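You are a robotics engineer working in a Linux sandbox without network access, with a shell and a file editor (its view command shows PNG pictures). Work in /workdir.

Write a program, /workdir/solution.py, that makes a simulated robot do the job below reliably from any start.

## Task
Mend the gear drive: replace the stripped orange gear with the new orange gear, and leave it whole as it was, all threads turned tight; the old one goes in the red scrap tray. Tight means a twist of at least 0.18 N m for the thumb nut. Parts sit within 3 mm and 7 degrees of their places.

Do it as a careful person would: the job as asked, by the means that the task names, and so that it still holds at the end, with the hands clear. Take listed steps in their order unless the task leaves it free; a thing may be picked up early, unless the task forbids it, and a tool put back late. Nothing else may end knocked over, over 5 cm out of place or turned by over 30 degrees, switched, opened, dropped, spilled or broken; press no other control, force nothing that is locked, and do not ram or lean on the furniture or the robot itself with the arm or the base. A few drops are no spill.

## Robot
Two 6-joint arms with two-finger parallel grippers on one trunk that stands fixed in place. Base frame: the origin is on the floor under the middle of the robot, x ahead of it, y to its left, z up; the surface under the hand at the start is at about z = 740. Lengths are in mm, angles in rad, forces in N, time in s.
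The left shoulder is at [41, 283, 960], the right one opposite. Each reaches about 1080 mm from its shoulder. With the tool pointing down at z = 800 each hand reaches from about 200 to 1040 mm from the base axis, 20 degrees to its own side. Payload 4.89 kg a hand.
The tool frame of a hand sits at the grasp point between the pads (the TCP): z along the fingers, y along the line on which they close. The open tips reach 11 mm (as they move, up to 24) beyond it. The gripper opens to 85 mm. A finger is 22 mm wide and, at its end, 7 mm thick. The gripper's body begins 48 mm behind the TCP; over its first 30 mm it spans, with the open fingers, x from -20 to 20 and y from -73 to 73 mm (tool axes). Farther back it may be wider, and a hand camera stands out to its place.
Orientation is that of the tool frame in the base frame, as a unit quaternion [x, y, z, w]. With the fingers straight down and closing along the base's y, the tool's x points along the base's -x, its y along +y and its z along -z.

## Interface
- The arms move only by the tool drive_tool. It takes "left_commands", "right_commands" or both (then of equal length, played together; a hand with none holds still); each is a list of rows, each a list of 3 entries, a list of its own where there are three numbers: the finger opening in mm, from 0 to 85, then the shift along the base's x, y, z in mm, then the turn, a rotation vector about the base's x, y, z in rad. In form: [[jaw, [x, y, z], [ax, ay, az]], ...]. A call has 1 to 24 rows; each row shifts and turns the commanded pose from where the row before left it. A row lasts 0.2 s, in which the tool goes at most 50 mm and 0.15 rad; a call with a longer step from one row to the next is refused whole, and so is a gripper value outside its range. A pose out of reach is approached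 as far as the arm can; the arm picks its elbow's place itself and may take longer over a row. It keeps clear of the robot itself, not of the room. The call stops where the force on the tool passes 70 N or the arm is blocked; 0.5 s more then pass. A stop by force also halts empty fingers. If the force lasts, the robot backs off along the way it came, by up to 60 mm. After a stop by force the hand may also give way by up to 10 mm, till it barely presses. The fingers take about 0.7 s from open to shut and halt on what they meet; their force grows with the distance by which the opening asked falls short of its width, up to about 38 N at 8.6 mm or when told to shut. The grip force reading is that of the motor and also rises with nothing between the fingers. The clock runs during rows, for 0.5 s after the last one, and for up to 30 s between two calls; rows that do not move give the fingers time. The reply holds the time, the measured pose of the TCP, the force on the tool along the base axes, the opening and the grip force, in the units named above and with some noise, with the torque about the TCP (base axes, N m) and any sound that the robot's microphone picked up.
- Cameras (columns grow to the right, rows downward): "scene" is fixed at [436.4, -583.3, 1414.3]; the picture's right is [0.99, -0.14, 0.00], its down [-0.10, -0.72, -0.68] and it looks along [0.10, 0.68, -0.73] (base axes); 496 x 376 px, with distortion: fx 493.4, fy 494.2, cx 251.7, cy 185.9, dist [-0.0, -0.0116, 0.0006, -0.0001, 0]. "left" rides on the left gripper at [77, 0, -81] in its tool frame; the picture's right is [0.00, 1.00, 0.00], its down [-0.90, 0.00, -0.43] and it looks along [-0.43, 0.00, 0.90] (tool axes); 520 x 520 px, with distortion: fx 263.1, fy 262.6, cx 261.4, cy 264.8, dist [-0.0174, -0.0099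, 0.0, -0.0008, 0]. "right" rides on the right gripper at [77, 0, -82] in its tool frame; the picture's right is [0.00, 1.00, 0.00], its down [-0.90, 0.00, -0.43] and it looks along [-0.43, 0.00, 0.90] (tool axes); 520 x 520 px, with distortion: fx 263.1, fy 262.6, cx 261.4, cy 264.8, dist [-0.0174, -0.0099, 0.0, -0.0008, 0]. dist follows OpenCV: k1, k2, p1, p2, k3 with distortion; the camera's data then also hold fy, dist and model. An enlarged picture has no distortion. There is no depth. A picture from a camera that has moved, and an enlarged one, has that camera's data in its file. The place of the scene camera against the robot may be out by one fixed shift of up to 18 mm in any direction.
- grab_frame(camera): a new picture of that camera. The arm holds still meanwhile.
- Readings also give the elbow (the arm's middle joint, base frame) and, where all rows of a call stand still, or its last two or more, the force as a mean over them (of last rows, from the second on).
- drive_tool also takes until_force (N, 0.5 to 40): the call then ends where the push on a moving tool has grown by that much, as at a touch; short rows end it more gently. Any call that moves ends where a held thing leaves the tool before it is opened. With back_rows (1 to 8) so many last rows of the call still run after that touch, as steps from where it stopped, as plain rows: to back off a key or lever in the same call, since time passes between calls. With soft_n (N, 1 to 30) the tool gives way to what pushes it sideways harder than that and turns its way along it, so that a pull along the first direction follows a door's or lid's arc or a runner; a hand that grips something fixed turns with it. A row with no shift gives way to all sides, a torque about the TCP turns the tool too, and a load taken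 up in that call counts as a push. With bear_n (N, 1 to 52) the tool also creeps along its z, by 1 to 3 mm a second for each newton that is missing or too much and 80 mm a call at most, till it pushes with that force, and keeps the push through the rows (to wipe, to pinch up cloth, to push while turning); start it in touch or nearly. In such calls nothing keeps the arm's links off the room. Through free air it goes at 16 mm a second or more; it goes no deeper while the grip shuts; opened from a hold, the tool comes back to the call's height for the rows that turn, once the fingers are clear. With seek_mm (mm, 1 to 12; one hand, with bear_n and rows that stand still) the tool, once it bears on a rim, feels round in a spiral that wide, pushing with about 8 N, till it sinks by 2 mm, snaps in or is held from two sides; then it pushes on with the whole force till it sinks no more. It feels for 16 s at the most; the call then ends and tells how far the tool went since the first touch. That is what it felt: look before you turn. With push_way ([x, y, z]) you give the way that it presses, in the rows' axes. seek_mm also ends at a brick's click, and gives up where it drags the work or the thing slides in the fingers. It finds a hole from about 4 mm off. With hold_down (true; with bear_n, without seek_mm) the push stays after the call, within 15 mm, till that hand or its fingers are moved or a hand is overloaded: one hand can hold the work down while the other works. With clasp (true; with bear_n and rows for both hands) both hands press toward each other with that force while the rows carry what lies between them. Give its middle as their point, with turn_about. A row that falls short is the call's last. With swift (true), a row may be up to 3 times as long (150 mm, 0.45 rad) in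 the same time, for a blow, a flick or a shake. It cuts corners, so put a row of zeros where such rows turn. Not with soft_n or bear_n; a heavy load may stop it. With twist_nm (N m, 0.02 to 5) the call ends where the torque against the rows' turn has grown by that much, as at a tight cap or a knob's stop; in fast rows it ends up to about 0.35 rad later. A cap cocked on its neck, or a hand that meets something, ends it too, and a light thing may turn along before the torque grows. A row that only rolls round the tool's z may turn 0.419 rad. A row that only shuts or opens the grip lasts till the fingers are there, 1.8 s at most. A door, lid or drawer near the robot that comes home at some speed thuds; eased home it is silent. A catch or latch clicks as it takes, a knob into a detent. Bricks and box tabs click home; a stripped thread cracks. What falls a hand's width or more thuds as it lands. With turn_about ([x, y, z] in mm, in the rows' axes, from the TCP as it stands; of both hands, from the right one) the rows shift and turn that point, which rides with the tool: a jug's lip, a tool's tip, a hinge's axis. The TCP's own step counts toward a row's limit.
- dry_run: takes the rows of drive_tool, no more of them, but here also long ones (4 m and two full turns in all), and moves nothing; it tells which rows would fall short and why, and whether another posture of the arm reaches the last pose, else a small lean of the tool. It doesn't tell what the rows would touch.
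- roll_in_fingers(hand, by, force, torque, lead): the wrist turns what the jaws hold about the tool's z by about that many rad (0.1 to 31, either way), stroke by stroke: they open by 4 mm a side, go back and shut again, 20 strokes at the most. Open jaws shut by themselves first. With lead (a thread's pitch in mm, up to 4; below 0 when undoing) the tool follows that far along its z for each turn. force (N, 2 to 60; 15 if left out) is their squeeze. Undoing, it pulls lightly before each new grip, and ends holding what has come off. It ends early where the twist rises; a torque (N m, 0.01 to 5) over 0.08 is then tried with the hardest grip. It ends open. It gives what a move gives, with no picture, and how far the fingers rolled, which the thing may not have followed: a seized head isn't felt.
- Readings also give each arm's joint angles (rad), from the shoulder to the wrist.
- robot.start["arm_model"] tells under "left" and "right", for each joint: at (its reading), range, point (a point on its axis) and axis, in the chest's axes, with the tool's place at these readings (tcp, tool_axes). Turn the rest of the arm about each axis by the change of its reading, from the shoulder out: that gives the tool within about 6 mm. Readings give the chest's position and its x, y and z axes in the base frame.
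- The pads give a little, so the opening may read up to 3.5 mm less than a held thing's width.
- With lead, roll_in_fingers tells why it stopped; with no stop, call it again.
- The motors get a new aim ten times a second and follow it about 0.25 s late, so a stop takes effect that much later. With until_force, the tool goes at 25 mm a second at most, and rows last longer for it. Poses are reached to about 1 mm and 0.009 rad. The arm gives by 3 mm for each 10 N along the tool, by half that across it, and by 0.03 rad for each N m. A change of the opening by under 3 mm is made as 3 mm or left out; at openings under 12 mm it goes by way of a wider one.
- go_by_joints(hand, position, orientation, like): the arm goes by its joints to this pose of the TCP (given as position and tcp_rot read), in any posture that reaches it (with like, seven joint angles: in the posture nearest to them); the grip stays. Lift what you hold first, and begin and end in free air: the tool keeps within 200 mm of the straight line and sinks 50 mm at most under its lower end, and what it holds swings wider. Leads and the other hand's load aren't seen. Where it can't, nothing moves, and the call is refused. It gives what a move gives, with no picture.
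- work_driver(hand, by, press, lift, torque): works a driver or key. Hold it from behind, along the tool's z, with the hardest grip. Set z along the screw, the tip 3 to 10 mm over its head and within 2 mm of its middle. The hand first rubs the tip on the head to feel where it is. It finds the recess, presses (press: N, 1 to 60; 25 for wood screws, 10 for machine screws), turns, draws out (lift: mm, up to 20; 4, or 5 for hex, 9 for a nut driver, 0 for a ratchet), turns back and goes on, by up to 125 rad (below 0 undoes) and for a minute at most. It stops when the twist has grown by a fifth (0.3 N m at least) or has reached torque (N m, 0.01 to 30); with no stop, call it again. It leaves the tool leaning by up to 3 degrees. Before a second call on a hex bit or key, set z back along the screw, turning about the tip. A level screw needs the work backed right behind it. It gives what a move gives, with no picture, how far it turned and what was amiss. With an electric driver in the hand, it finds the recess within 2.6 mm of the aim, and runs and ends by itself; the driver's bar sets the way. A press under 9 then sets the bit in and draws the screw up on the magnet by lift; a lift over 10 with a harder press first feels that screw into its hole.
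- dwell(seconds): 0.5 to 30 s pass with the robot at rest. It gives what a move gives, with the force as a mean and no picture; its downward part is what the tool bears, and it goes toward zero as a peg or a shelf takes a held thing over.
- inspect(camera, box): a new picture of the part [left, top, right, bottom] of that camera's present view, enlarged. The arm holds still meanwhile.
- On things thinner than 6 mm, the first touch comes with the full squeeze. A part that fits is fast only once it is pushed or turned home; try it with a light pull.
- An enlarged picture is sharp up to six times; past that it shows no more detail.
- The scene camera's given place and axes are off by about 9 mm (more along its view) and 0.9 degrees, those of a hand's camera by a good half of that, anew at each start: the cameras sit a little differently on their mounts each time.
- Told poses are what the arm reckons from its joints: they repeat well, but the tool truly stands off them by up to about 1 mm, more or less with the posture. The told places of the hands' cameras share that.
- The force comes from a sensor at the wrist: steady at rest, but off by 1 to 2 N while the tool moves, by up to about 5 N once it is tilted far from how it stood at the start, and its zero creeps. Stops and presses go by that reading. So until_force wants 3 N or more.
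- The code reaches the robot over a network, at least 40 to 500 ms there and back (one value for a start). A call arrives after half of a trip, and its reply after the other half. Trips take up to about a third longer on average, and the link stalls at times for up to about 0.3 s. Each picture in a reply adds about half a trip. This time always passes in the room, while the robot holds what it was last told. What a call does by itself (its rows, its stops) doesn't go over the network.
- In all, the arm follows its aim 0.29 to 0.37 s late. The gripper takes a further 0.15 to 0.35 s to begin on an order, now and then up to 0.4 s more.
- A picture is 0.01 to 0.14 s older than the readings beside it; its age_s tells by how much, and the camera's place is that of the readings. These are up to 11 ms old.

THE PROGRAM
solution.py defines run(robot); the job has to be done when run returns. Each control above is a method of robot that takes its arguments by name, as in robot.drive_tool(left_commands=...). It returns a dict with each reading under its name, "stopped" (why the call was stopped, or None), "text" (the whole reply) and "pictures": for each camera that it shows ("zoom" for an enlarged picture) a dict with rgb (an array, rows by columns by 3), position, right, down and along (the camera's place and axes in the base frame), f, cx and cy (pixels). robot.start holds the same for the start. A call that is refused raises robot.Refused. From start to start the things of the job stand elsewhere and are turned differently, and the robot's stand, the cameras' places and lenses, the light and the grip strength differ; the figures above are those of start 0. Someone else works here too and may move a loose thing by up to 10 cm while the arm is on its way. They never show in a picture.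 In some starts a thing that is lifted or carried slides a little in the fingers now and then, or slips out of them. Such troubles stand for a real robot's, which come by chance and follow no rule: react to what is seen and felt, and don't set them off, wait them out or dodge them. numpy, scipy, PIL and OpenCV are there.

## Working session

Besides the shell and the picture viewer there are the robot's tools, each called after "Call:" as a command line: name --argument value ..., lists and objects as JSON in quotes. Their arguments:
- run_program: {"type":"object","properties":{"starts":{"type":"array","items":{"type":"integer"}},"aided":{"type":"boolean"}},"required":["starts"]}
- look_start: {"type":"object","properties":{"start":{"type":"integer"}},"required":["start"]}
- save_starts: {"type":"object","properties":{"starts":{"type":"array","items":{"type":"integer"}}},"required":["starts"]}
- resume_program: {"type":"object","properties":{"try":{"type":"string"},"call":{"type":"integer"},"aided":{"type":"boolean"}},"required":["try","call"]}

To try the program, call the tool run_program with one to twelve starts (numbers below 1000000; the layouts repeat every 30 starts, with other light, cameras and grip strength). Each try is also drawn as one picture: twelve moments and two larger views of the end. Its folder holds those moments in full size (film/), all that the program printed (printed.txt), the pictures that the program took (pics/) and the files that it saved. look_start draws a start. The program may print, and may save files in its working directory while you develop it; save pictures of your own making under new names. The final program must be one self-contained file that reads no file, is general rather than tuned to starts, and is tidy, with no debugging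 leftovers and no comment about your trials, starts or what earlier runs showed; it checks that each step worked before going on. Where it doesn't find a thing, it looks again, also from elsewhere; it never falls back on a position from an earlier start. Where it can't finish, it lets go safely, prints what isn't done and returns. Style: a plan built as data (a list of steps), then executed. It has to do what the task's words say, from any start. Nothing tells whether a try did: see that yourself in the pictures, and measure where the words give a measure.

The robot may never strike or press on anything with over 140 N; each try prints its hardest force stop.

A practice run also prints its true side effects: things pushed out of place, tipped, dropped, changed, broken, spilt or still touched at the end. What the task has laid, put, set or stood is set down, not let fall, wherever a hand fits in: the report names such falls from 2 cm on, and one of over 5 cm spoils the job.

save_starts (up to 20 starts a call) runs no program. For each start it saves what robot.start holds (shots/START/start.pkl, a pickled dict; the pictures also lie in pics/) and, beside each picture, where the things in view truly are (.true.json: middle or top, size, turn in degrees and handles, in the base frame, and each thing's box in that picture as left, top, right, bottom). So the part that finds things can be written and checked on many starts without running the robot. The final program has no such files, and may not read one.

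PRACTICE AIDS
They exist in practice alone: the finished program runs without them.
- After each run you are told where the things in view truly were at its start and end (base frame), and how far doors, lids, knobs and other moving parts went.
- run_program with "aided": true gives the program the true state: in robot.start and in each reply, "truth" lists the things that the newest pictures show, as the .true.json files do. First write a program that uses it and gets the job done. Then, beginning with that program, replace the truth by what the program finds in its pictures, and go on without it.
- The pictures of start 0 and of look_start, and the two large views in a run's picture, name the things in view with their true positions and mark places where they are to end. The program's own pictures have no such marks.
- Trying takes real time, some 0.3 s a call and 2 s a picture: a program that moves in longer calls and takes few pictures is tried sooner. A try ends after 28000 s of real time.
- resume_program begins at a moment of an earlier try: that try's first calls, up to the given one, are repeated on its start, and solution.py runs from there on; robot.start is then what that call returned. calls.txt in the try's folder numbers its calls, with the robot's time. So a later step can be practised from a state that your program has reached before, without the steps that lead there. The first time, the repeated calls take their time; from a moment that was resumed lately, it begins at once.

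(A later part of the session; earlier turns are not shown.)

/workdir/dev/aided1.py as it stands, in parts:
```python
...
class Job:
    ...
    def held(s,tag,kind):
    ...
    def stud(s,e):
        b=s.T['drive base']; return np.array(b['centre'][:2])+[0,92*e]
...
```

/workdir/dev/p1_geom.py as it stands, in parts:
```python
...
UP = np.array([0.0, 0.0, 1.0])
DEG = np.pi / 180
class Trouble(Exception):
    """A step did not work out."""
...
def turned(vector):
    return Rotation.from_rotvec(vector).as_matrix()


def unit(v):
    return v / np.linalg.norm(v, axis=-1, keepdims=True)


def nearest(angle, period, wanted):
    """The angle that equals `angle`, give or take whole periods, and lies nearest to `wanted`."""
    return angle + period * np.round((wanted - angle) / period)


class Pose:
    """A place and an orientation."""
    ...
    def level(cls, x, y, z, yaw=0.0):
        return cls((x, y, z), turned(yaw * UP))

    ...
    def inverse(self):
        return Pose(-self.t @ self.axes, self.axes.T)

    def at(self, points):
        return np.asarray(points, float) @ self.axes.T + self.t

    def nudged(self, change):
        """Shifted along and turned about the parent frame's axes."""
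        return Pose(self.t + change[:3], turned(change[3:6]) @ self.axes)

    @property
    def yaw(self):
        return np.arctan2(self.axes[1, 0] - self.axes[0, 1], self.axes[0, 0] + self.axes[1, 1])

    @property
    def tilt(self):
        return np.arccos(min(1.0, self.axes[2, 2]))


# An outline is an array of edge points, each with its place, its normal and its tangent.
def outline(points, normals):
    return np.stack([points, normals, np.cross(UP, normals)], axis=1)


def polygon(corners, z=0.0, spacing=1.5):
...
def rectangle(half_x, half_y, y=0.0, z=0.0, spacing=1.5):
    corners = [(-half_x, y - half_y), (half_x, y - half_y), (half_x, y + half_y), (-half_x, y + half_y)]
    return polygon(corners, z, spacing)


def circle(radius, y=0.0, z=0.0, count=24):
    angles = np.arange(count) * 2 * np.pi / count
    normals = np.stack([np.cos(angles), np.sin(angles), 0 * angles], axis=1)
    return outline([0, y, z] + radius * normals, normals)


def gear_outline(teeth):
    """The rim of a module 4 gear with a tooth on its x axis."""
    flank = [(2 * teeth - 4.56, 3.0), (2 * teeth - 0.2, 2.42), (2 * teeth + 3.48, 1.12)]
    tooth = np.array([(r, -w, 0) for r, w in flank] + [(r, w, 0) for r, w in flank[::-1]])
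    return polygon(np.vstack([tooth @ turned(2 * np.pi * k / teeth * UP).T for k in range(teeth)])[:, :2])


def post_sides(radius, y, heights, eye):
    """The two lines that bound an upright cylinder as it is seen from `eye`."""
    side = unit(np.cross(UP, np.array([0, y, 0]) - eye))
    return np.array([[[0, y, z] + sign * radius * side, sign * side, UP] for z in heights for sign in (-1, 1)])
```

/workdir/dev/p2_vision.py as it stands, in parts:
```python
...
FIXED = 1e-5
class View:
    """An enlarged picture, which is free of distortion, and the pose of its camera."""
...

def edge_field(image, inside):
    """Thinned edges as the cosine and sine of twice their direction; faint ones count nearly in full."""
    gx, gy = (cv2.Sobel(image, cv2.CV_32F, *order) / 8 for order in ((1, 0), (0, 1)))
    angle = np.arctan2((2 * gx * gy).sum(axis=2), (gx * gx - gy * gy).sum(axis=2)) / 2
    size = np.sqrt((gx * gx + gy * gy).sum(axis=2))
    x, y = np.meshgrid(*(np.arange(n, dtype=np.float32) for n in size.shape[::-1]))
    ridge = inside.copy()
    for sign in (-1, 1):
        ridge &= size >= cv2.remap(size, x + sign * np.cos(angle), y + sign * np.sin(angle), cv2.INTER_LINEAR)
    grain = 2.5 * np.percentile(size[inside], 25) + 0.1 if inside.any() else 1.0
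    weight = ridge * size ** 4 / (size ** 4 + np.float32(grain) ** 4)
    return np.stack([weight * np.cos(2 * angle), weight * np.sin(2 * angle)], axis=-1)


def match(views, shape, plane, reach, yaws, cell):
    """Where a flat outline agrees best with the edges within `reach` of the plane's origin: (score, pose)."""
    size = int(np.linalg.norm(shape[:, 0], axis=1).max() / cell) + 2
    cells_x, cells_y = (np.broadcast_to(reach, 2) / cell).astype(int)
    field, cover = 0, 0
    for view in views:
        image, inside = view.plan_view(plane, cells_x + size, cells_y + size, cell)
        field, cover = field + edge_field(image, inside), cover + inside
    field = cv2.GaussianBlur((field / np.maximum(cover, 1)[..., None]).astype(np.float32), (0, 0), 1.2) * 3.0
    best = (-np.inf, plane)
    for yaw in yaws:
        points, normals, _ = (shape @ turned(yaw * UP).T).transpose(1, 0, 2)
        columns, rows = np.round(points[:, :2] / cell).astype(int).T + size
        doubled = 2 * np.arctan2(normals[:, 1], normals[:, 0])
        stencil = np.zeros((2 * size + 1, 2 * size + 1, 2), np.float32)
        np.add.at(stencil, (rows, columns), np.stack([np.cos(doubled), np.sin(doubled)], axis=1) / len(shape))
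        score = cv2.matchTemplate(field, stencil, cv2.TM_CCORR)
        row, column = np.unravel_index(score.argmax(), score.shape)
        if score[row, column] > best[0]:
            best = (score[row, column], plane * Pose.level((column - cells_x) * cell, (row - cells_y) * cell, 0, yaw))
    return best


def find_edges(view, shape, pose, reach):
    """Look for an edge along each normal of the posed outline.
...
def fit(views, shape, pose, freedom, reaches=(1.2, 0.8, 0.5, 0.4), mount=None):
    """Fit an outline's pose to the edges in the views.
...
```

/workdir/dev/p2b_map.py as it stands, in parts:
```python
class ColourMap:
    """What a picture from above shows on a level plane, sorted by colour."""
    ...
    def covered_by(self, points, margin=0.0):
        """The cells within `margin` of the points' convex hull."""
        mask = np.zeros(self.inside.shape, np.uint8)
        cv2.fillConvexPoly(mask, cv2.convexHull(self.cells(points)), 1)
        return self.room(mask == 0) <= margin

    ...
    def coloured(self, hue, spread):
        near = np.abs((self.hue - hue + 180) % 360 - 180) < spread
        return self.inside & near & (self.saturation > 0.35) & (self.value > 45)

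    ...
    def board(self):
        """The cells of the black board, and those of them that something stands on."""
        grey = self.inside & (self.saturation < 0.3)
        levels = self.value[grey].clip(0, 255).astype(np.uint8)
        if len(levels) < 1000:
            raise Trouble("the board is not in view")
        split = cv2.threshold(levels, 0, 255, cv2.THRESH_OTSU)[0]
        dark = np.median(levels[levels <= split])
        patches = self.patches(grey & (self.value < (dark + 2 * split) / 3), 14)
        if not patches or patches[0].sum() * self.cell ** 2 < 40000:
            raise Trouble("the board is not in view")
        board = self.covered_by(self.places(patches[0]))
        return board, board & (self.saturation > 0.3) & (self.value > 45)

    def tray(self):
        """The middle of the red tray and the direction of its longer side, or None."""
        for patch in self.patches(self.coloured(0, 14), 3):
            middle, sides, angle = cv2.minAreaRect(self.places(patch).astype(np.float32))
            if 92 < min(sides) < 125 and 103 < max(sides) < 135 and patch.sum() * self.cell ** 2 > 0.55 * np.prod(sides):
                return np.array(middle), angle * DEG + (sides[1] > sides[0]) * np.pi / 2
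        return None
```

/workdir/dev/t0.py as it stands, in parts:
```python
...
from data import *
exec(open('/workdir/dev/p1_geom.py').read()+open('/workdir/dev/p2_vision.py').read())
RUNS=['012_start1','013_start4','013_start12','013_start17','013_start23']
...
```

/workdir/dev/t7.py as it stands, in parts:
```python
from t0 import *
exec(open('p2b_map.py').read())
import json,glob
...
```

View /workdir/dev/t.png

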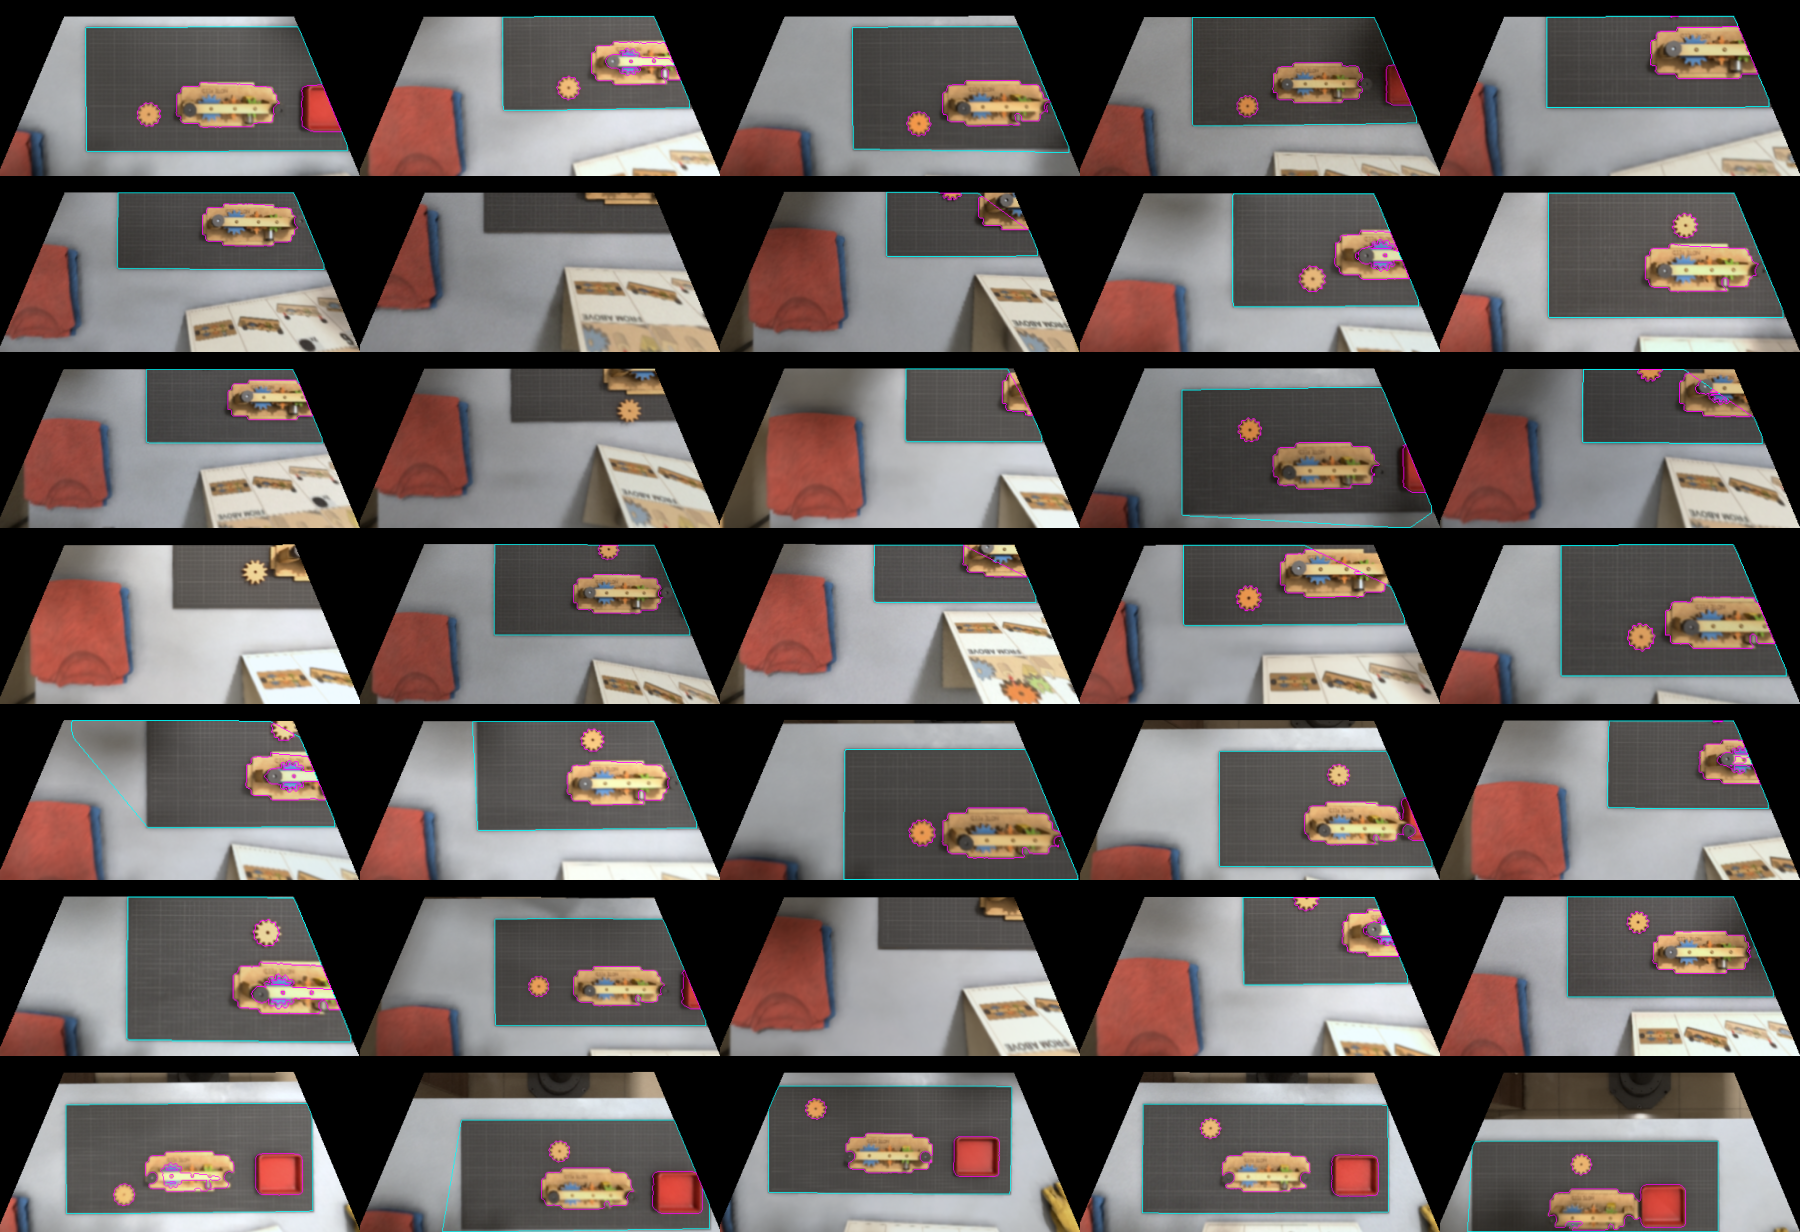

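```bash
cd /workdir/dev && python - <<'EOF'
s=open('p2b_map.py').read()
s=s.replace('''        patches = self.patches(grey & (self.value < (dark + 2 * split) / 3), 14)
''','''        even = cv2.morphologyEx(self.value, cv2.MORPH_GRADIENT, np.ones((3, 3))) < 0.22 * self.value
        patches = self.patches(grey & even & (self.value < (dark + 2 * split) / 3), 14)
''').replace('''        board = self.covered_by(self.places(patches[0]))
        return board, board & (self.saturation > 0.3) & (self.value > 45)
''','''        board = self.covered_by(self.places(patches[0]))
        return board, board & (((self.saturation > 0.3) & (self.value > 45)) | (self.value > split))
''').replace('''    def tray(self):
        """The middle of the red tray and the direction of its longer side, or None."""
        for patch in self.patches(self.coloured(0, 14), 3):
''','''    def tray(self, area):
        """The middle of the red tray, within or next to an area, and the direction of its longer side."""
        for patch in self.patches(self.coloured(0, 14) & self.covered_by(area, 70), 3):
''')
open('p2b_map.py','w').write(s)
s=open('p2_vision.py').read()
s=s.replace('''def match(views, shape, plane, reach, yaws, cell):
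    """Where a flat outline agrees best with the edges within `reach` of the plane's origin: (score, pose)."""
''','''def match(views, shape, plane, reach, yaws, cell, avoid=()):
    """Where a flat outline agrees best with the edges within `reach` of the plane's origin: (score, pose).

    The places in `avoid` are left out.
    """
''').replace('''        score = cv2.matchTemplate(field, stencil, cv2.TM_CCORR)
''','''        score = cv2.matchTemplate(field, stencil, cv2.TM_CCORR)
        for place in avoid:
            centre = plane.inverse().at(place)[:2] / cell + (cells_x, cells_y)
            cv2.circle(score, tuple(int(c) for c in centre), int(15 / cell), 0.0, -1)
''').replace('''def edge_field(''','''def edge_field(''')
open('p2_vision.py','w').write(s)
EOF
cat > p3_hand.py <<'EOF'


# ---------------------------------------------------------------- the hand

OPEN = 85.0
STILL = [0.0, 0.0, 0.0]
STROKE = 288 * DEG      # eight flats of a nut, well within the wrist's range


def tip_reach(opening):
    """How far the finger tips reach beyond the TCP."""
    return np.sqrt(57.5 ** 2 - (opening / 2 - 5.5) ** 2) - 33.0


class Hand:
    """The right hand and its camera. Its pose is level when the fingers point down and close along y."""

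    def __init__(self, robot):
        self.robot = robot
        self.jaw = OPEN
        self.read(robot.start)
        self.mount_error = Pose()
        self.wide = View(robot.start["pictures"]["right"], self.mount_error)
        self.mount = self.pose.inverse() * self.wide.told

    def read(self, reply):
        joints = reply["right_joint angles"]
        self.pose = Pose(reply["right_position"], Rotation.from_quat(reply["right_tcp_rot"]).as_matrix() * [-1, 1, -1])
        self.heading = joints[0]    # the yaw at which the wrist stands in the middle of its range
        self.yaw = nearest(self.pose.yaw, 2 * np.pi, joints[0] - joints[-1])
        self.gap = reply["right_finger_gap"]

    def play(self, rows, **options):
        """Run the rows. Gives why they were stopped, or None."""
        for first in range(0, len(rows), 24):
            reply = self.robot.drive_tool(right_commands=rows[first:first + 24], **options)
            self.read(reply)
            if reply["stopped"]:
                return reply["stopped"]
        return None

    def drive(self, rows):
        stopped = self.play(rows)
        if stopped:
            raise Trouble(f"the arm was stopped ({stopped})")

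    def rows_along(self, *poses, pace=40.0):
        """Rows that lead from here through the poses, never turning the wrist past its end."""
        rows, start, start_yaw = [], self.pose, self.yaw
        for end in poses:
            end_yaw = nearest(end.yaw, 2 * np.pi, self.heading)
            leans = [Rotation.from_matrix(pose.axes @ turned(-pose.yaw * UP)).as_rotvec() for pose in (start, end)]
            shift, swing, tip = end.t - start.t, end_yaw - start_yaw, leans[1] - leans[0]
            count = int(max(np.linalg.norm(shift) / pace, (abs(swing) + np.linalg.norm(tip)) / 0.135)) + 1
            axes = [turned(leans[0] + tip * s) @ turned((start_yaw + swing * s) * UP) for s in np.linspace(0, 1, count + 1)]
            rows += [[self.jaw, (shift / count).tolist(), Rotation.from_matrix(b @ a.T).as_rotvec().tolist()]
                     for a, b in zip(axes, axes[1:])]
            start, start_yaw = end, end_yaw
        return rows

    def rest(self, count):
        return [[self.jaw, STILL, STILL]] * count

    def move(self, *poses, pace=40.0, rest=0):
        self.drive(self.rows_along(*poses, pace=pace) + self.rest(rest))

    def settle(self, pose, span=0.0):
        """Come to a pose more exactly than one move does; `span` is the half length of what is held.

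        The arm does not follow very small steps, so each correction goes with a short hop.
        """
        for _ in range(6):
            ends = [[-span, 0, 0], [span, 0, 0]]
            error = np.linalg.norm((self.pose.at(ends) - pose.at(ends))[:, :2], axis=1).max()
            if error < 0.4 + span / 400 and abs(self.pose.t[2] - pose.t[2]) < 1.0:
                return
            self.move(pose.raised(4), pose, rest=2)
        if error > 2.5:
            raise Trouble("the arm does not reach its place")

    def feel(self, rise, pace, force=5.0):
        """Go straight up or down until something is touched. Tells whether it was."""
        count = int(abs(rise) / pace) + 1
        return bool(self.play([[self.jaw, [0, 0, rise / count], STILL]] * count, until_force=force))

    def roll_rows(self, angle, rise=0.0, pace=0.41):
        count = int(abs(angle) / pace) + 1
        return [[self.jaw, [0, 0, rise / count], [0, 0, angle / count]]] * count

    def grip_row(self, opening):
        self.jaw = float(opening)
        return self.rest(1)

    def grip(self, opening):
        self.drive(self.grip_row(opening))

    def reaches(self, pose, above):
        """Whether the arm can go to a height above the pose and come down to it."""
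        over = Pose([*pose.t[:2], above], pose.axes)
        rows = self.rows_along(over, pose, pace=1000.0)
        thirds = [rows[:-1][k * (len(rows) - 1) // 3:(k + 1) * (len(rows) - 1) // 3] for k in range(3)]
        return "fall short" not in self.robot.dry_run(right_commands=[merged(r) for r in thirds if r] + rows[-1:])["text"]

    def picture(self, box):
        reply = self.robot.inspect(camera="right", box=[int(side) for side in box])
        return View(reply["pictures"]["zoom"], self.mount_error)

    def whole_view(self):
        return self.picture([0, 0, *self.wide.rgb.shape[1::-1]])

    def zoom(self, point, half):
        """An enlarged picture of what lies within `half` mm of a point."""
        size = min(self.wide.rgb.shape[:2])
        seen = (self.pose * self.mount * self.mount_error).inverse().at(point)
        depth = max(seen[2], 30.0)
        half = np.clip(self.wide.focal * half * np.linalg.norm(seen) / depth ** 2, size / 12, size / 2)
        middle = np.clip(self.wide.centre + self.wide.focal * seen[:2] / depth, half, size - half)
        return self.picture([*(middle - half), *(middle + half)])

    def pose_in(self, view):
        """Where the hand stood when it took a picture."""
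        return view.told * self.mount.inverse()


def merged(rows):
    """One long row that does what several do."""
    turn = Rotation.identity()
    for row in rows:
        turn = Rotation.from_rotvec(row[2]) * turn
    return [rows[0][0], np.sum([row[1] for row in rows], axis=0).tolist(), turn.as_rotvec().tolist()]
EOF
python - <<'EOF'
s=open('/workdir/dev/p1_geom.py').read()
s=s.replace('''    def nudged(self''','''    def raised(self, rise):
        return Pose(self.t + rise * UP, self.axes)

    def at_height(self, z):
        return self.raised(z - self.t[2])

    def nudged(self''')
open('/workdir/dev/p1_geom.py','w').write(s)
s=open('/workdir/dev/p3_hand.py').read()
a=s.index('    def reaches'); b=s.index('    def picture')
s=s[:a]+'''    def reaches(self, pose, above):
        """Whether the arm can go to a height above the pose and come down to it."""
        rows = [[self.jaw, STILL, [0, 0, nearest(pose.yaw, 2 * np.pi, self.heading) - self.yaw]],
                [self.jaw, (pose.at_height(above).t - self.pose.t).tolist(), (pose.lean - self.pose.lean).tolist()],
                [self.jaw, [0, 0, pose.t[2] - above], STILL]]
        return "fall short" not in self.robot.dry_run(right_commands=rows)["text"]

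'''+s[b:s.index('\n\ndef merged')]
s=s.replace('''            leans = [Rotation.from_matrix(pose.axes @ turned(-pose.yaw * UP)).as_rotvec() for pose in (start, end)]
            shift, swing, tip = end.t - start.t, end_yaw - start_yaw, leans[1] - leans[0]
''','''            shift, swing, tip = end.t - start.t, end_yaw - start_yaw, end.lean - start.lean
''').replace('turned(leans[0] + tip * s)','turned(start.lean + tip * s)')
open('/workdir/dev/p3_hand.py','w').write(s)
s=open('/workdir/dev/p1_geom.py').read()
s=s.replace('''    @property
    def tilt(self):
        return np.arccos(min(1.0, self.axes[2, 2]))
''','''    @property
    def lean(self):
        """The turn that is left beside the yaw, as a rotation vector."""
        return Rotation.from_matrix(self.axes @ turned(-self.yaw * UP)).as_rotvec()

    @property
    def tilt(self):
        return np.linalg.norm(self.lean)
''')
open('/workdir/dev/p1_geom.py','w').write(s)
EOF
cat > p4_parts.py <<'EOF'


# ---------------------------------------------------------------- the drive and its parts

# The drive's frame has its origin on the board under the drive's middle; y runs from the blue gear to the green.
BLUE_PEG, ORANGE_PEG, GREEN_PEG = -46.45, 4.3, 47.1
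STUDS = (-92.0, 92.0)
GEAR_TOP, POST_TOP, STRIP_TOP, PEG_TOP, STUD_TOP = 39.0, 42.0, 47.0, 48.0, 59.0
TIGHT_NUT_TOP, LOOSE_NUT_TOP = 62.0, 67.8
PITCH = 1.0
TRAY_FLOOR, TRAY_RIM = 4.0, 24.0

PEG_TIPS = np.vstack([circle(1.5, y, PEG_TOP, 16) for y in (BLUE_PEG, ORANGE_PEG, GREEN_PEG)])
POSTS = np.vstack([rectangle(13, 11, y, POST_TOP) for y in STUDS])


def stud_outline(y, eye):
    return np.vstack([circle(2.05, y, STUD_TOP, 16), post_sides(3.0, y, np.arange(STRIP_TOP + 2, STUD_TOP - 2), eye)])


@dataclass(frozen=True)
class Kind:
    """What a sort of part looks like and how it is gripped. Its frame sits in the middle of its top face."""
    outline: np.ndarray
    thickness: float
    period: float           # the turn after which it looks the same
    least_score: float      # of a match that counts
    grip_yaw: float         # of the hand against the part
    grip_period: float
    gaps: tuple             # what the fingers read when they hold it
    opening: float
    cell: float             # of the plan view in which it is matched

    @property
    def radius(self):
        return np.linalg.norm(self.outline[:, 0], axis=1).max()

    @property
    def span(self):
        """How far its outer holes lie from its middle."""
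        return STUDS[1] if self is STRIP else 0.0

    def yaws(self, cell, spread=np.inf):
        """The turns to try in a match, up to `spread` to either side."""
        spread = min(spread, self.period / 2)
        return np.linspace(-spread, spread, int(spread * self.radius / cell) + 2)


ORANGE_GEAR = np.vstack([gear_outline(12), circle(3.5)])
DECAGON = polygon([(14 * np.cos(k * 36 * DEG), 14 * np.sin(k * 36 * DEG)) for k in range(10)])
STRIP_HOLES = np.vstack([circle(3.75, y) for y in (*STUDS, BLUE_PEG, ORANGE_PEG, GREEN_PEG)])

NEW_GEAR = Kind(ORANGE_GEAR, 9.0, 30 * DEG, 0.45, 15 * DEG, 30 * DEG, (50, 57), 68.0, 0.4)
OLD_GEAR = Kind(ORANGE_GEAR, 9.0, 30 * DEG, 0.28, 90 * DEG, 180 * DEG, (37, 58), 68.0, 0.4)
NUT = Kind(np.vstack([DECAGON, circle(3.33, count=36)]), 15.0, 36 * DEG, 0.42, 4.5 * DEG, 36 * DEG, (23, 30), 42.0, 0.35)
STRIP = Kind(np.vstack([rectangle(10, 106, spacing=3), STRIP_HOLES]), 5.0, 360 * DEG, 0.42, 90 * DEG, 180 * DEG,
             (17, 23), 32.0, 0.6)


@dataclass
class Part:
    name: str
    kind: Kind
    along: float            # its place along the drive
    home_top: float         # its top when it is fitted, above the board
    rest_top: float         # its top when it is merely put on its peg or stud
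    pose: Pose = None       # where it was last seen lying


def locate(views, kind, guess, reach, rises=(0.0,), spread=np.inf):
    """The pose of a part near a guess, or None. `rises` are the heights to try, counted from the guess."""
    yaws = kind.yaws(kind.cell, spread)
    if kind is STRIP and spread < np.inf:
        yaws = np.r_[yaws, yaws + np.pi]
    score, pose = max((match(views, kind.outline, guess * Pose((0, 0, rise)), reach, yaws, kind.cell) for rise in rises),
                      key=lambda found: found[0])
    pose, support, _ = fit(views, kind.outline, pose, [3, 3, 3, 0.06, 0.06, 0.1], (2.0, 1.2, 0.8, 0.5, 0.4))
    trace("locate", kind, score, support, pose)
    return pose if score > kind.least_score and support > 0.55 else None


def whole_teeth(view, pose):
    """How many teeth an orange gear still has."""
    gaps = find_edges(view, gear_outline(12), pose, 0.5)[3].reshape(12, -1)
    outer = np.linalg.norm(gear_outline(12)[:gaps.shape[1], 0], axis=1) > 23
    return ((np.abs(gaps[:, outer]) < 0.25).mean(axis=1) > 0.6).sum()
EOF
cat > p5_job.py <<'EOF'


# ---------------------------------------------------------------- the job

BOARD_TOP = 748.0       # roughly, until it has been felt
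CARRY = 102.0           # a height of the TCP above the board at which all that is carried clears the drive
OVERVIEW = 352.0
LOOKOUTS = [(500, -110), (420, -110), (600, -110), (500, -300), (500, 80)]
LEFT_HAND_REST = np.array([350.0, 520.0, 1100.0])
CALIBRATION_VIEWS = [(0, 0, 250, 0), (15, -90, 112, 0), (15, 90, 112, 0), (0, 0, 102, 1.7), (0, 0, 102, 0), (0, 0, 102, -1.7)]
SNUG, TIGHT = 0.1, 0.28     # N m


class Job:
    def __init__(self, robot):
        self.robot = robot
        self.hand = Hand(robot)
        self.floor = BOARD_TOP
        self.parts = {part.name: part for part in (
            Part("first nut", NUT, STUDS[0], TIGHT_NUT_TOP, LOOSE_NUT_TOP),
            Part("second nut", NUT, STUDS[1], TIGHT_NUT_TOP, LOOSE_NUT_TOP),
            Part("strip", STRIP, 0.0, STRIP_TOP, STRIP_TOP),
            Part("old gear", OLD_GEAR, ORANGE_PEG, GEAR_TOP, GEAR_TOP),
            Part("new gear", NEW_GEAR, ORANGE_PEG, GEAR_TOP, GEAR_TOP))}
        self.map = self.board = self.taken = None
        self.drive = self.tray = None
        self.mesh_yaw = 0.0
        self.carried = self.held = None     # the part in the hand, and its pose in the hand's frame

    # ---- getting about

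    @property
    def carry_height(self):
        return self.floor + CARRY

    def rise(self):
        """Go straight up to the carrying height."""
        if self.hand.pose.t[2] < self.carry_height - 3:
            self.hand.move(self.hand.pose.at_height(self.carry_height), pace=20)

    def travel(self, pose, rest=0):
        """Go to a pose, or to the carrying height above it if it is lower."""
        self.rise()
        self.hand.move(pose.at_height(max(pose.t[2], self.carry_height)), rest=rest)
        self.check_hold()

    def lower(self, z):
        """Come down through what should be free air."""
        if self.hand.feel(z - self.hand.pose.t[2], 5, force=6):
            self.check_hold()
            raise Trouble("something is in the way")

    # ---- looking

    def survey(self):
        """Map the board from above and find the drive on it, looking from one place after another."""
        known = [] if self.drive is None else [self.drive.t[:2] - (20, 0)]
        for place in known + LOOKOUTS:
            try:
                self.survey_from(place)
                if np.linalg.norm(self.drive.t[:2] - (20, 0) - place) > 40:
                    self.survey_from(self.drive.t[:2] - (20, 0))
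                return
            except Trouble as trouble:
                failure = trouble
        raise failure

    def survey_from(self, place):
        if self.carried is None:
            self.hand.jaw = OPEN
        self.travel(Pose.level(*place, self.floor + OVERVIEW), rest=1)
        view = self.hand.whole_view()
        colours = ColourMap(view, self.floor, 2.0)
        board, taken = colours.board()
        gears = ColourMap(view, self.floor + GEAR_TOP, 1.5)
        on_board = gears.covered_by(colours.places(board))
        blue, green = (gears.places(gears.coloured(hue, 25) & on_board) for hue in (212, 90))
        if min(len(blue), len(green)) < 10:
            raise Trouble("the drive is not in view")
        blue, green = (spot[np.linalg.norm(spot - np.median(spot, axis=0), axis=1) < 50].mean(axis=0) for spot in (blue, green))
        if not abs(np.linalg.norm(green - blue) - (GREEN_PEG - BLUE_PEG)) < 20:
            raise Trouble("the drive is not in view")
        rough = self.drive_between(blue, green)
        if self.drive is None or np.linalg.norm(rough.t - self.drive.t) > 8:
            self.drive = rough
        self.map, self.board, self.taken = colours, board, taken
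        self.tray = ColourMap(view, self.floor + TRAY_RIM, 1.5).tray(colours.places(board))
        trace("survey", self)

    def drive_between(self, blue, green):
        yaw = np.arctan2(blue[0] - green[0], green[1] - blue[1])
        return Pose.level(*blue[:2], self.floor, yaw) * Pose((0, -BLUE_PEG, 0))

    def on_drive(self, part):
        return part.pose is not None and part.pose.t[2] > self.floor + 30 and \
            np.linalg.norm(part.pose.t[:2] - self.drive.at([0, part.along, 0])[:2]) < 6

    def look_at_drive(self):
        """Measure the drive's pose and the turn at which the orange gear meshes. Gives the pictures."""
        for attempt in range(3):
            if attempt == 2:
                self.survey()
            self.travel(Pose.level(*(self.drive.t[:2] + (20 - 20 * (attempt == 1), 0)), self.floor + 112), rest=3)
            views = [self.hand.zoom(self.drive.at([0, y, POST_TOP]), 44) for y in (-72, 0, 72)]
            if self.measure_drive(views):
                return views
        raise Trouble("the drive cannot be made out")

    def measure_drive(self, views):
        flat = [2, 2, FIXED, FIXED, FIXED, 0.1]
        gears = []
        for teeth, y in ((13, BLUE_PEG), (9, GREEN_PEG)):
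            shape = gear_outline(teeth)
            score, pose = match(views, shape, self.drive * Pose((0, y, GEAR_TOP)), 16, np.arange(0, 360 / teeth, 2) * DEG, 0.4)
            trace("drive gear", teeth, score)
            if score < 0.25:
                return False
            gears.append(fit(views, shape, pose, flat)[0])
        blue, green = gears
        if abs(np.linalg.norm(green.t - blue.t) - (GREEN_PEG - BLUE_PEG)) > 2:
            return False
        fitted = [part for part in self.parts.values() if self.on_drive(part) and part is not self.carried]
        shown = [y for y in STUDS if not any(part.kind is NUT and part.along == y for part in fitted)]
        posts = [] if self.parts["strip"] in fitted else [POSTS]
        drive = fit(views, PEG_TIPS, self.drive_between(blue.t, green.t), [0.6, 0.6, FIXED, FIXED, FIXED, 0.01], (0.9, 0.6, 0.4))[0]
        drive, support, _ = fit(views, lambda eye: np.vstack([PEG_TIPS, *posts, *(stud_outline(y, eye) for y in shown)]),
                                drive, [0.6, 0.6, 0.3, FIXED, FIXED, 0.01], (0.6, 0.4, 0.3))
        trace("drive", drive, support)
        if support < 0.4:
            return False
        self.drive = drive
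        # The orange gear meshes with yaw 0 when both neighbours turn a gap toward it, and follows either's turn.
        turns = [-(gear.yaw - drive.yaw - facing - np.pi / teeth) * teeth
                 for gear, teeth, facing in ((blue, 13, np.pi / 2), (green, 9, -np.pi / 2))]
        self.mesh_yaw = np.angle(np.exp(1j * np.array(turns)).sum()) / 12
        return True

    def views_of(self, kind, pose, reach):
        if kind is STRIP:
            return [self.hand.zoom(pose.at([0, y, 0]), 56 + reach) for y in (-53, 53)]
        return [self.hand.zoom(pose.t, kind.radius + reach)]

    def look_closely(self, part, guess, reach=20.0, rises=(0.0,)):
        """Look for a part from just above a guess. Tells whether it is there, and notes its pose."""
        kind = part.kind
        self.travel(Pose.level(*guess.t[:2], self.carry_height), rest=3)
        views = self.views_of(kind, guess, reach)
        pose = locate(views, kind, Pose.level(*guess.t, guess.yaw), reach, rises, 8 * DEG if kind is STRIP else np.inf)
        if pose is None:
            return False
        if kind.outline is ORANGE_GEAR and (whole_teeth(views[0], pose) >= 10) != (kind is NEW_GEAR):
            trace("teeth", whole_teeth(views[0], pose))
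            return False
        if abs(pose.t[2] - guess.t[2]) < 1.5 and pose.tilt < 3 * DEG:
            pose = fit(views, kind.outline, Pose.level(*pose.t[:2], guess.t[2], pose.yaw), [2, 2, FIXED, FIXED, FIXED, 0.1])[0]
        part.pose = pose
        return True

    def find(self, part, rises=(0.0, 4.0, -4.0)):
        """Find a part: where it was last seen, or else anywhere on the board."""
        if part.pose is not None and self.look_closely(part, part.pose, 12.0 if self.on_drive(part) else 20.0, rises):
            return
        part.pose = None
        kind = part.kind
        avoid = [other.pose.t for other in self.parts.values() if other.pose is not None]
        for aside in ((0, 0), (-60, -120), (0, 120)):
            self.survey()
            area = self.map.places(self.board)
            low, high = area.min(axis=0) - 30, area.max(axis=0) + 30
            plane = Pose.level(*(low + high) / 2, self.floor + kind.thickness)
            self.travel(self.hand.pose.nudged(np.r_[aside, 0, 0, 0, 0]), rest=1)
            views = [self.hand.zoom([*(low + (high - low) * (u, v)), plane.t[2]], 105)
                     for u in (1 / 4, 3 / 4) for v in (1 / 8, 3 / 8, 5 / 8, 7 / 8)]
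            cell, tried = 2 * kind.cell, []
            for _ in range(3):
                score, guess = match(views, kind.outline, plane, (high - low) / 2,
                                     kind.yaws(cell, np.pi / 2), cell, avoid + tried)
                trace("search", part.name, score, guess)
                if score > 0.15 and self.look_closely(part, guess, 24.0, rises):
                    return
                tried.append(guess.t)
        raise Trouble(f"the {part.name} is nowhere to be seen")

    def look_in_hand(self):
        """Measure how the carried part sits between the fingers. Gives its pose."""
        self.check_hold()
        kind = self.carried.kind
        guess = self.hand.pose * self.held
        for reach, rises in ((5.0, (0.0, -2.5)), (14.0, (0.0, -3.0, 3.0, -6.0, 6.0, -9.0))):
            views = self.views_of(kind, guess, reach + 2)
            pose = locate(views, kind, guess, reach, rises, 2 * DEG if kind is STRIP else np.inf)
            if pose is not None:
                self.held = self.hand.pose_in(views[0]).inverse() * pose
                trace("held", self.carried.name, self.held, self.hand.gap)
                return pose
        raise Trouble(f"the {self.carried.name} cannot be made out between the fingers")

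    # ---- free places on the board

    def obstacles(self, leave_out):
        """The cells of the map that things other than the given part stand on."""
        taken = self.taken.copy()
        if leave_out is not None and leave_out.pose is not None and not self.on_drive(leave_out):
            taken &= ~self.map.covered_by(leave_out.pose.at(leave_out.kind.outline[:, 0]), 9)
        for part in self.parts.values():
            if part is not leave_out and part.pose is not None:
                taken |= self.map.covered_by(part.pose.at(part.kind.outline[:, 0]))
        return taken

    def free_places(self, kind, near, leave_out=None):
        """Places on the board with room for a part and the fingers round it, the nearest first."""
        room = self.map.room(self.board & ~self.obstacles(leave_out))
        places = self.map.places(room > kind.opening / 2 + 24)
        along = turned(self.drive.yaw * UP)[:2, 1]
        for y in np.linspace(-kind.span, kind.span, 9):
            places = places[self.map.read(room, places + y * along) > 30]
        while len(places):
            best = places[np.linalg.norm(places - near[:2], axis=1).argmin()]
            yield best
            places = places[np.linalg.norm(places - best, axis=1) > 30]

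    # ---- picking up and putting down

    def check_hold(self):
        if self.carried is not None and self.hand.gap < self.carried.kind.gaps[0]:
            name, self.carried = self.carried.name, None
            raise Trouble(f"the {name} has slipped out of the fingers")

    def grasps(self, part):
        """Poses of the hand for gripping a part, best first: upright, with room for the fingers, little turned."""
        kind, pose = part.kind, part.pose
        depth = min(kind.thickness - 0.8, 13.0)
        if self.on_drive(part):
            pose = Pose.level(*pose.t, nearest(pose.yaw, kind.period, self.drive.yaw))
            depth = min(kind.thickness + 1.8, 12.0)
        room = self.map.room(~self.obstacles(part))
        tips = [(x, y * side, 0) for x in (-11, 0, 11) for y in (kind.opening / 2, kind.opening / 2 + 14) for side in (-1, 1)]
        first = nearest(pose.yaw + kind.grip_yaw, kind.grip_period, 0.1)
        choices = []
        for yaw in first + kind.grip_period * np.arange(-3, 4):
            if abs(yaw) < 105 * DEG:
                grip = Pose.level(*pose.t, yaw)
                crowding = 0 if self.on_drive(part) else max(0, 12 - self.map.read(room, grip.at(tips)).min()) // 4
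                for lean in np.array([0, 8, 15, 22]) * DEG:
                    tip = grip * Pose((0, 0, 11 * np.sin(lean) - depth), turned([0, lean, 0]))
                    hand = tip * Pose((0, 0, tip_reach(np.mean(kind.gaps))))
                    shift = hand.axes[:, 2] * [1, 1, 0] * (depth - 11 * np.sin(lean)) / 2
                    choices.append(((crowding, lean, abs(yaw - 0.1)), Pose(hand.t - shift, hand.axes)))
        return [hand for _, hand in sorted(choices, key=lambda choice: choice[0])]

    def take(self, part):
        """Have a part in the hand at carrying height, and know how it sits there."""
        if self.carried is not part:
            self.hand.jaw = OPEN
            self.find(part)
            kind = part.kind
            grasp = next((pose for pose in self.grasps(part) if self.hand.reaches(pose, self.carry_height)), None)
            if grasp is None:
                raise Trouble(f"the {part.name} is out of reach")
            self.hand.jaw = kind.opening
            self.travel(grasp)
            self.lower(grasp.t[2] + 16)
            self.hand.settle(grasp.raised(16), kind.span if self.on_drive(part) else 0.0)
            self.lower(grasp.t[2])
            self.hand.grip(max(kind.gaps[0] - 14, 0))
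            trace("grasp", part.name, grasp, self.hand.pose, self.hand.gap)
            if not kind.gaps[0] <= self.hand.gap <= kind.gaps[1]:
                self.hand.grip(kind.opening)
                raise Trouble(f"the fingers missed the {part.name}")
            self.carried, self.held = part, self.hand.pose.inverse() * part.pose
            if self.hand.feel(24, 4, force=7):
                self.check_hold()
                self.hand.feel(grasp.t[2] - self.hand.pose.t[2], 2)
                self.release()
                raise Trouble(f"the {part.name} is stuck")
        self.rise()
        self.look_in_hand()

    def hand_for(self, target, yaw):
        """The hand's pose that brings the carried part to a target, or to an equal one: that nearest to a yaw."""
        period = self.carried.kind.period
        turn = nearest(0.0, period, yaw - (target * self.held.inverse()).yaw)
        return target * Pose.level(0, 0, 0, turn) * self.held.inverse()

    def release(self):
        """Let the carried part go and draw the hand up."""
        part = self.carried
        part.pose = self.hand.pose * self.held
        self.carried = None
        self.hand.grip(min(part.kind.opening, self.hand.gap + 10))

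    def set_down(self, hand, surface):
        """Lower the carried part onto a surface with the hand in a given pose but for its height, and let go."""
        part = self.carried
        self.travel(hand)
        below = self.look_in_hand().at(part.kind.outline[:, 0] - part.kind.thickness * UP)[:, 2].min()
        tips = self.hand.pose.at([[x, 0, -tip_reach(self.hand.gap)] for x in (-11, 11)])[:, 2].min()
        touch = self.hand.pose.t[2] - min(below, tips) + surface
        self.lower(touch + 6)
        touched = self.hand.feel(-16, 2, force=4)
        self.check_hold()
        trace("set down", part.name, touched, self.hand.pose.t[2] - touch)
        if not touched or self.hand.pose.t[2] > touch + 2.5:
            raise Trouble(f"the {part.name} did not come down on a flat place")
        self.release()
        part.pose = Pose.level(*part.pose.t[:2], surface + part.kind.thickness, part.pose.yaw)
        self.rise()

    def put_on_board(self):
        """Set the carried part down on the nearest free place that the arm reaches upright."""
        part = self.carried
        for place in self.free_places(part.kind, self.hand.pose.t, part):
            yaw = self.drive.yaw if part.kind is STRIP else (self.hand.pose * self.held).yaw
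            hand = self.hand_for(Pose.level(*place, self.floor + part.kind.thickness, yaw), 0.0)
            if part.kind is STRIP:
                hand = hand if abs(hand.yaw - self.hand.yaw) < np.pi / 2 else \
                    self.hand_for(Pose.level(*place, self.floor + part.kind.thickness, yaw + np.pi), 0.0)
            if self.hand.reaches(hand.raised(-15), self.carry_height):
                self.taken |= self.map.covered_by([place], 10)
                self.set_down(hand, self.floor)
                return
        raise Trouble(f"there is no room on the board for the {part.name}")

    # ---- turning a nut

    def nut_top(self, nut):
        """Look at a nut on its stud, between the fingers, and note its pose. Gives its height above the board."""
        for reach, rises in ((5.0, (0.0, 3.0, -3.0)), (10.0, (0.0, 2.0, -2.0, 4.0, -4.0, 6.0, -6.0))):
            pose = locate(self.views_of(NUT, nut.pose, reach + 2), NUT, nut.pose, reach, rises)
            if pose is not None:
                nut.pose = pose
                trace("nut", pose, self.hand.gap)
                return pose.t[2] - self.drive.t[2]
        raise Trouble(f"the {nut.name} cannot be made out on its stud")

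    def wind_back(self, nut, direction, height, swing=STROKE):
        """With the fingers open round a nut, turn the wrist back for a stroke in a direction, square to the flats."""
        hand = self.hand
        yaw = nearest(nut.pose.yaw + NUT.grip_yaw, NUT.grip_period, hand.heading - direction * swing / 2)
        hand.drive(hand.grip_row(38) + hand.roll_rows(yaw - hand.yaw, self.floor + height - hand.pose.t[2]))

    def stroke(self, nut, direction, height, **options):
        """Turn a nut by one stroke, up its stud (1) or down it (-1). Tells whether the twist stopped it."""
        hand = self.hand
        self.wind_back(nut, direction, height)
        hand.grip(10)
        if not NUT.gaps[0] <= hand.gap <= NUT.gaps[1]:
            raise Trouble(f"the fingers missed the {nut.name}")
        before = hand.yaw
        stopped = hand.play(hand.roll_rows(direction * STROKE, direction * PITCH * STROKE / (2 * np.pi)), **options)
        nut.pose = nut.pose.nudged([0, 0, PITCH * (hand.yaw - before) / (2 * np.pi), 0, 0, hand.yaw - before])
        return bool(stopped)

    def straddle(self, nut, height):
        """Bring the open fingers down round a nut on its stud."""
        if self.hand.pose.t[2] > self.floor + height + 12:
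            self.hand.jaw = OPEN
            if not self.look_closely(nut, nut.pose, 12.0, (0.0, 3.0, -3.0, 6.0, -6.0)):
                raise Trouble(f"the {nut.name} is not on its stud")
        self.hand.grip(NUT.opening)
        over = Pose.level(*nut.pose.t[:2], self.floor + height, self.hand.yaw)
        self.hand.move(over.at_height(self.hand.pose.t[2]))
        self.lower(over.t[2])
        self.hand.settle(over)

    # ---- the steps of the plan

    def clear_left_hand(self):
        shift = LEFT_HAND_REST - self.robot.dwell(seconds=0.5)["left_position"]
        rows = [[OPEN, [0, 0, shift[2] / 4], STILL]] * 4 + [[OPEN, [shift[0] / 18, shift[1] / 18, 0], STILL]] * 18
        if np.linalg.norm(self.robot.drive_tool(left_commands=rows)["left_position"] - LEFT_HAND_REST) > 30:
            raise Trouble("the left hand did not get there")
        self.hand.move(self.hand.pose.at_height(self.floor + OVERVIEW))

    def feel_board(self):
        self.hand.jaw = 30.0
        gear = self.parts["new gear"]
        for place in self.free_places(NUT, gear.pose.t):
            pose = Pose.level(*place, self.floor + tip_reach(30.0))
            if self.hand.reaches(pose.raised(-15), self.carry_height):
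                self.travel(pose)
                self.hand.feel(pose.t[2] + 14 - self.hand.pose.t[2], 5, force=6)
                if self.hand.feel(-30, 2, force=4) and abs(self.hand.pose.t[2] - pose.t[2]) < 12:
                    self.floor = self.hand.pose.t[2] - tip_reach(self.hand.gap) + 0.2
                    trace("floor", self.floor)
                    self.rise()
                    return
        raise Trouble("the board was not felt")

    def find_roughly(self, name):
        """Find a part while the camera's mounting error is still unknown."""
        self.find(self.parts[name], rises=np.arange(-15, 16, 3.0))

    def calibrate(self, name):
        """Work out how the camera truly sits on the hand from several views of one part."""
        part = self.parts[name]
        self.hand.jaw, self.hand.mount_error = OPEN, Pose()
        self.find_roughly(name)
        guess = Pose.level(*part.pose.t[:2], self.floor + part.kind.thickness, part.pose.yaw)
        views, rows, gaps = [], [], []
        for x, y, z, yaw in CALIBRATION_VIEWS:
            self.travel(Pose.level(guess.t[0] + x, guess.t[1] + y, self.floor + z, yaw), rest=3)
            view = self.hand.zoom(guess.t, 48)
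            seen = locate([view], part.kind, guess, 24.0, np.arange(-15, 16, 3.0), 3 * DEG)
            if seen is None:
                raise Trouble(f"the {name} is no longer where it was")
            ray, axes = seen.t - view.camera.t, view.told.axes
            across = np.eye(3) - np.outer(unit(ray), unit(ray))
            views.append(view)
            rows.append(np.hstack([across[:, :2], -across @ axes, -np.cross(ray, across) @ axes]))
            gaps.append(across @ (seen.t - guess.t))
        rows.append(np.diag(0.3 / np.array([50, 50, 5, 5, 5, 0.01, 0.01, 0.01])))
        rough = np.linalg.lstsq(np.vstack(rows), np.concatenate(gaps + [np.zeros(8)]), rcond=None)[0]
        pose, support, error = fit(views, part.kind.outline, guess.nudged(np.r_[rough[:2], 0, 0, 0, 0]),
                                   [5, 5, FIXED, FIXED, FIXED, 0.1], (2, 1.5, 1, 0.7, 0.5, 0.5), Pose().nudged(rough[2:]))
        trace("calibrated", pose, support, error)
        if support < 0.55:
            raise Trouble(f"the views of the {name} do not agree")
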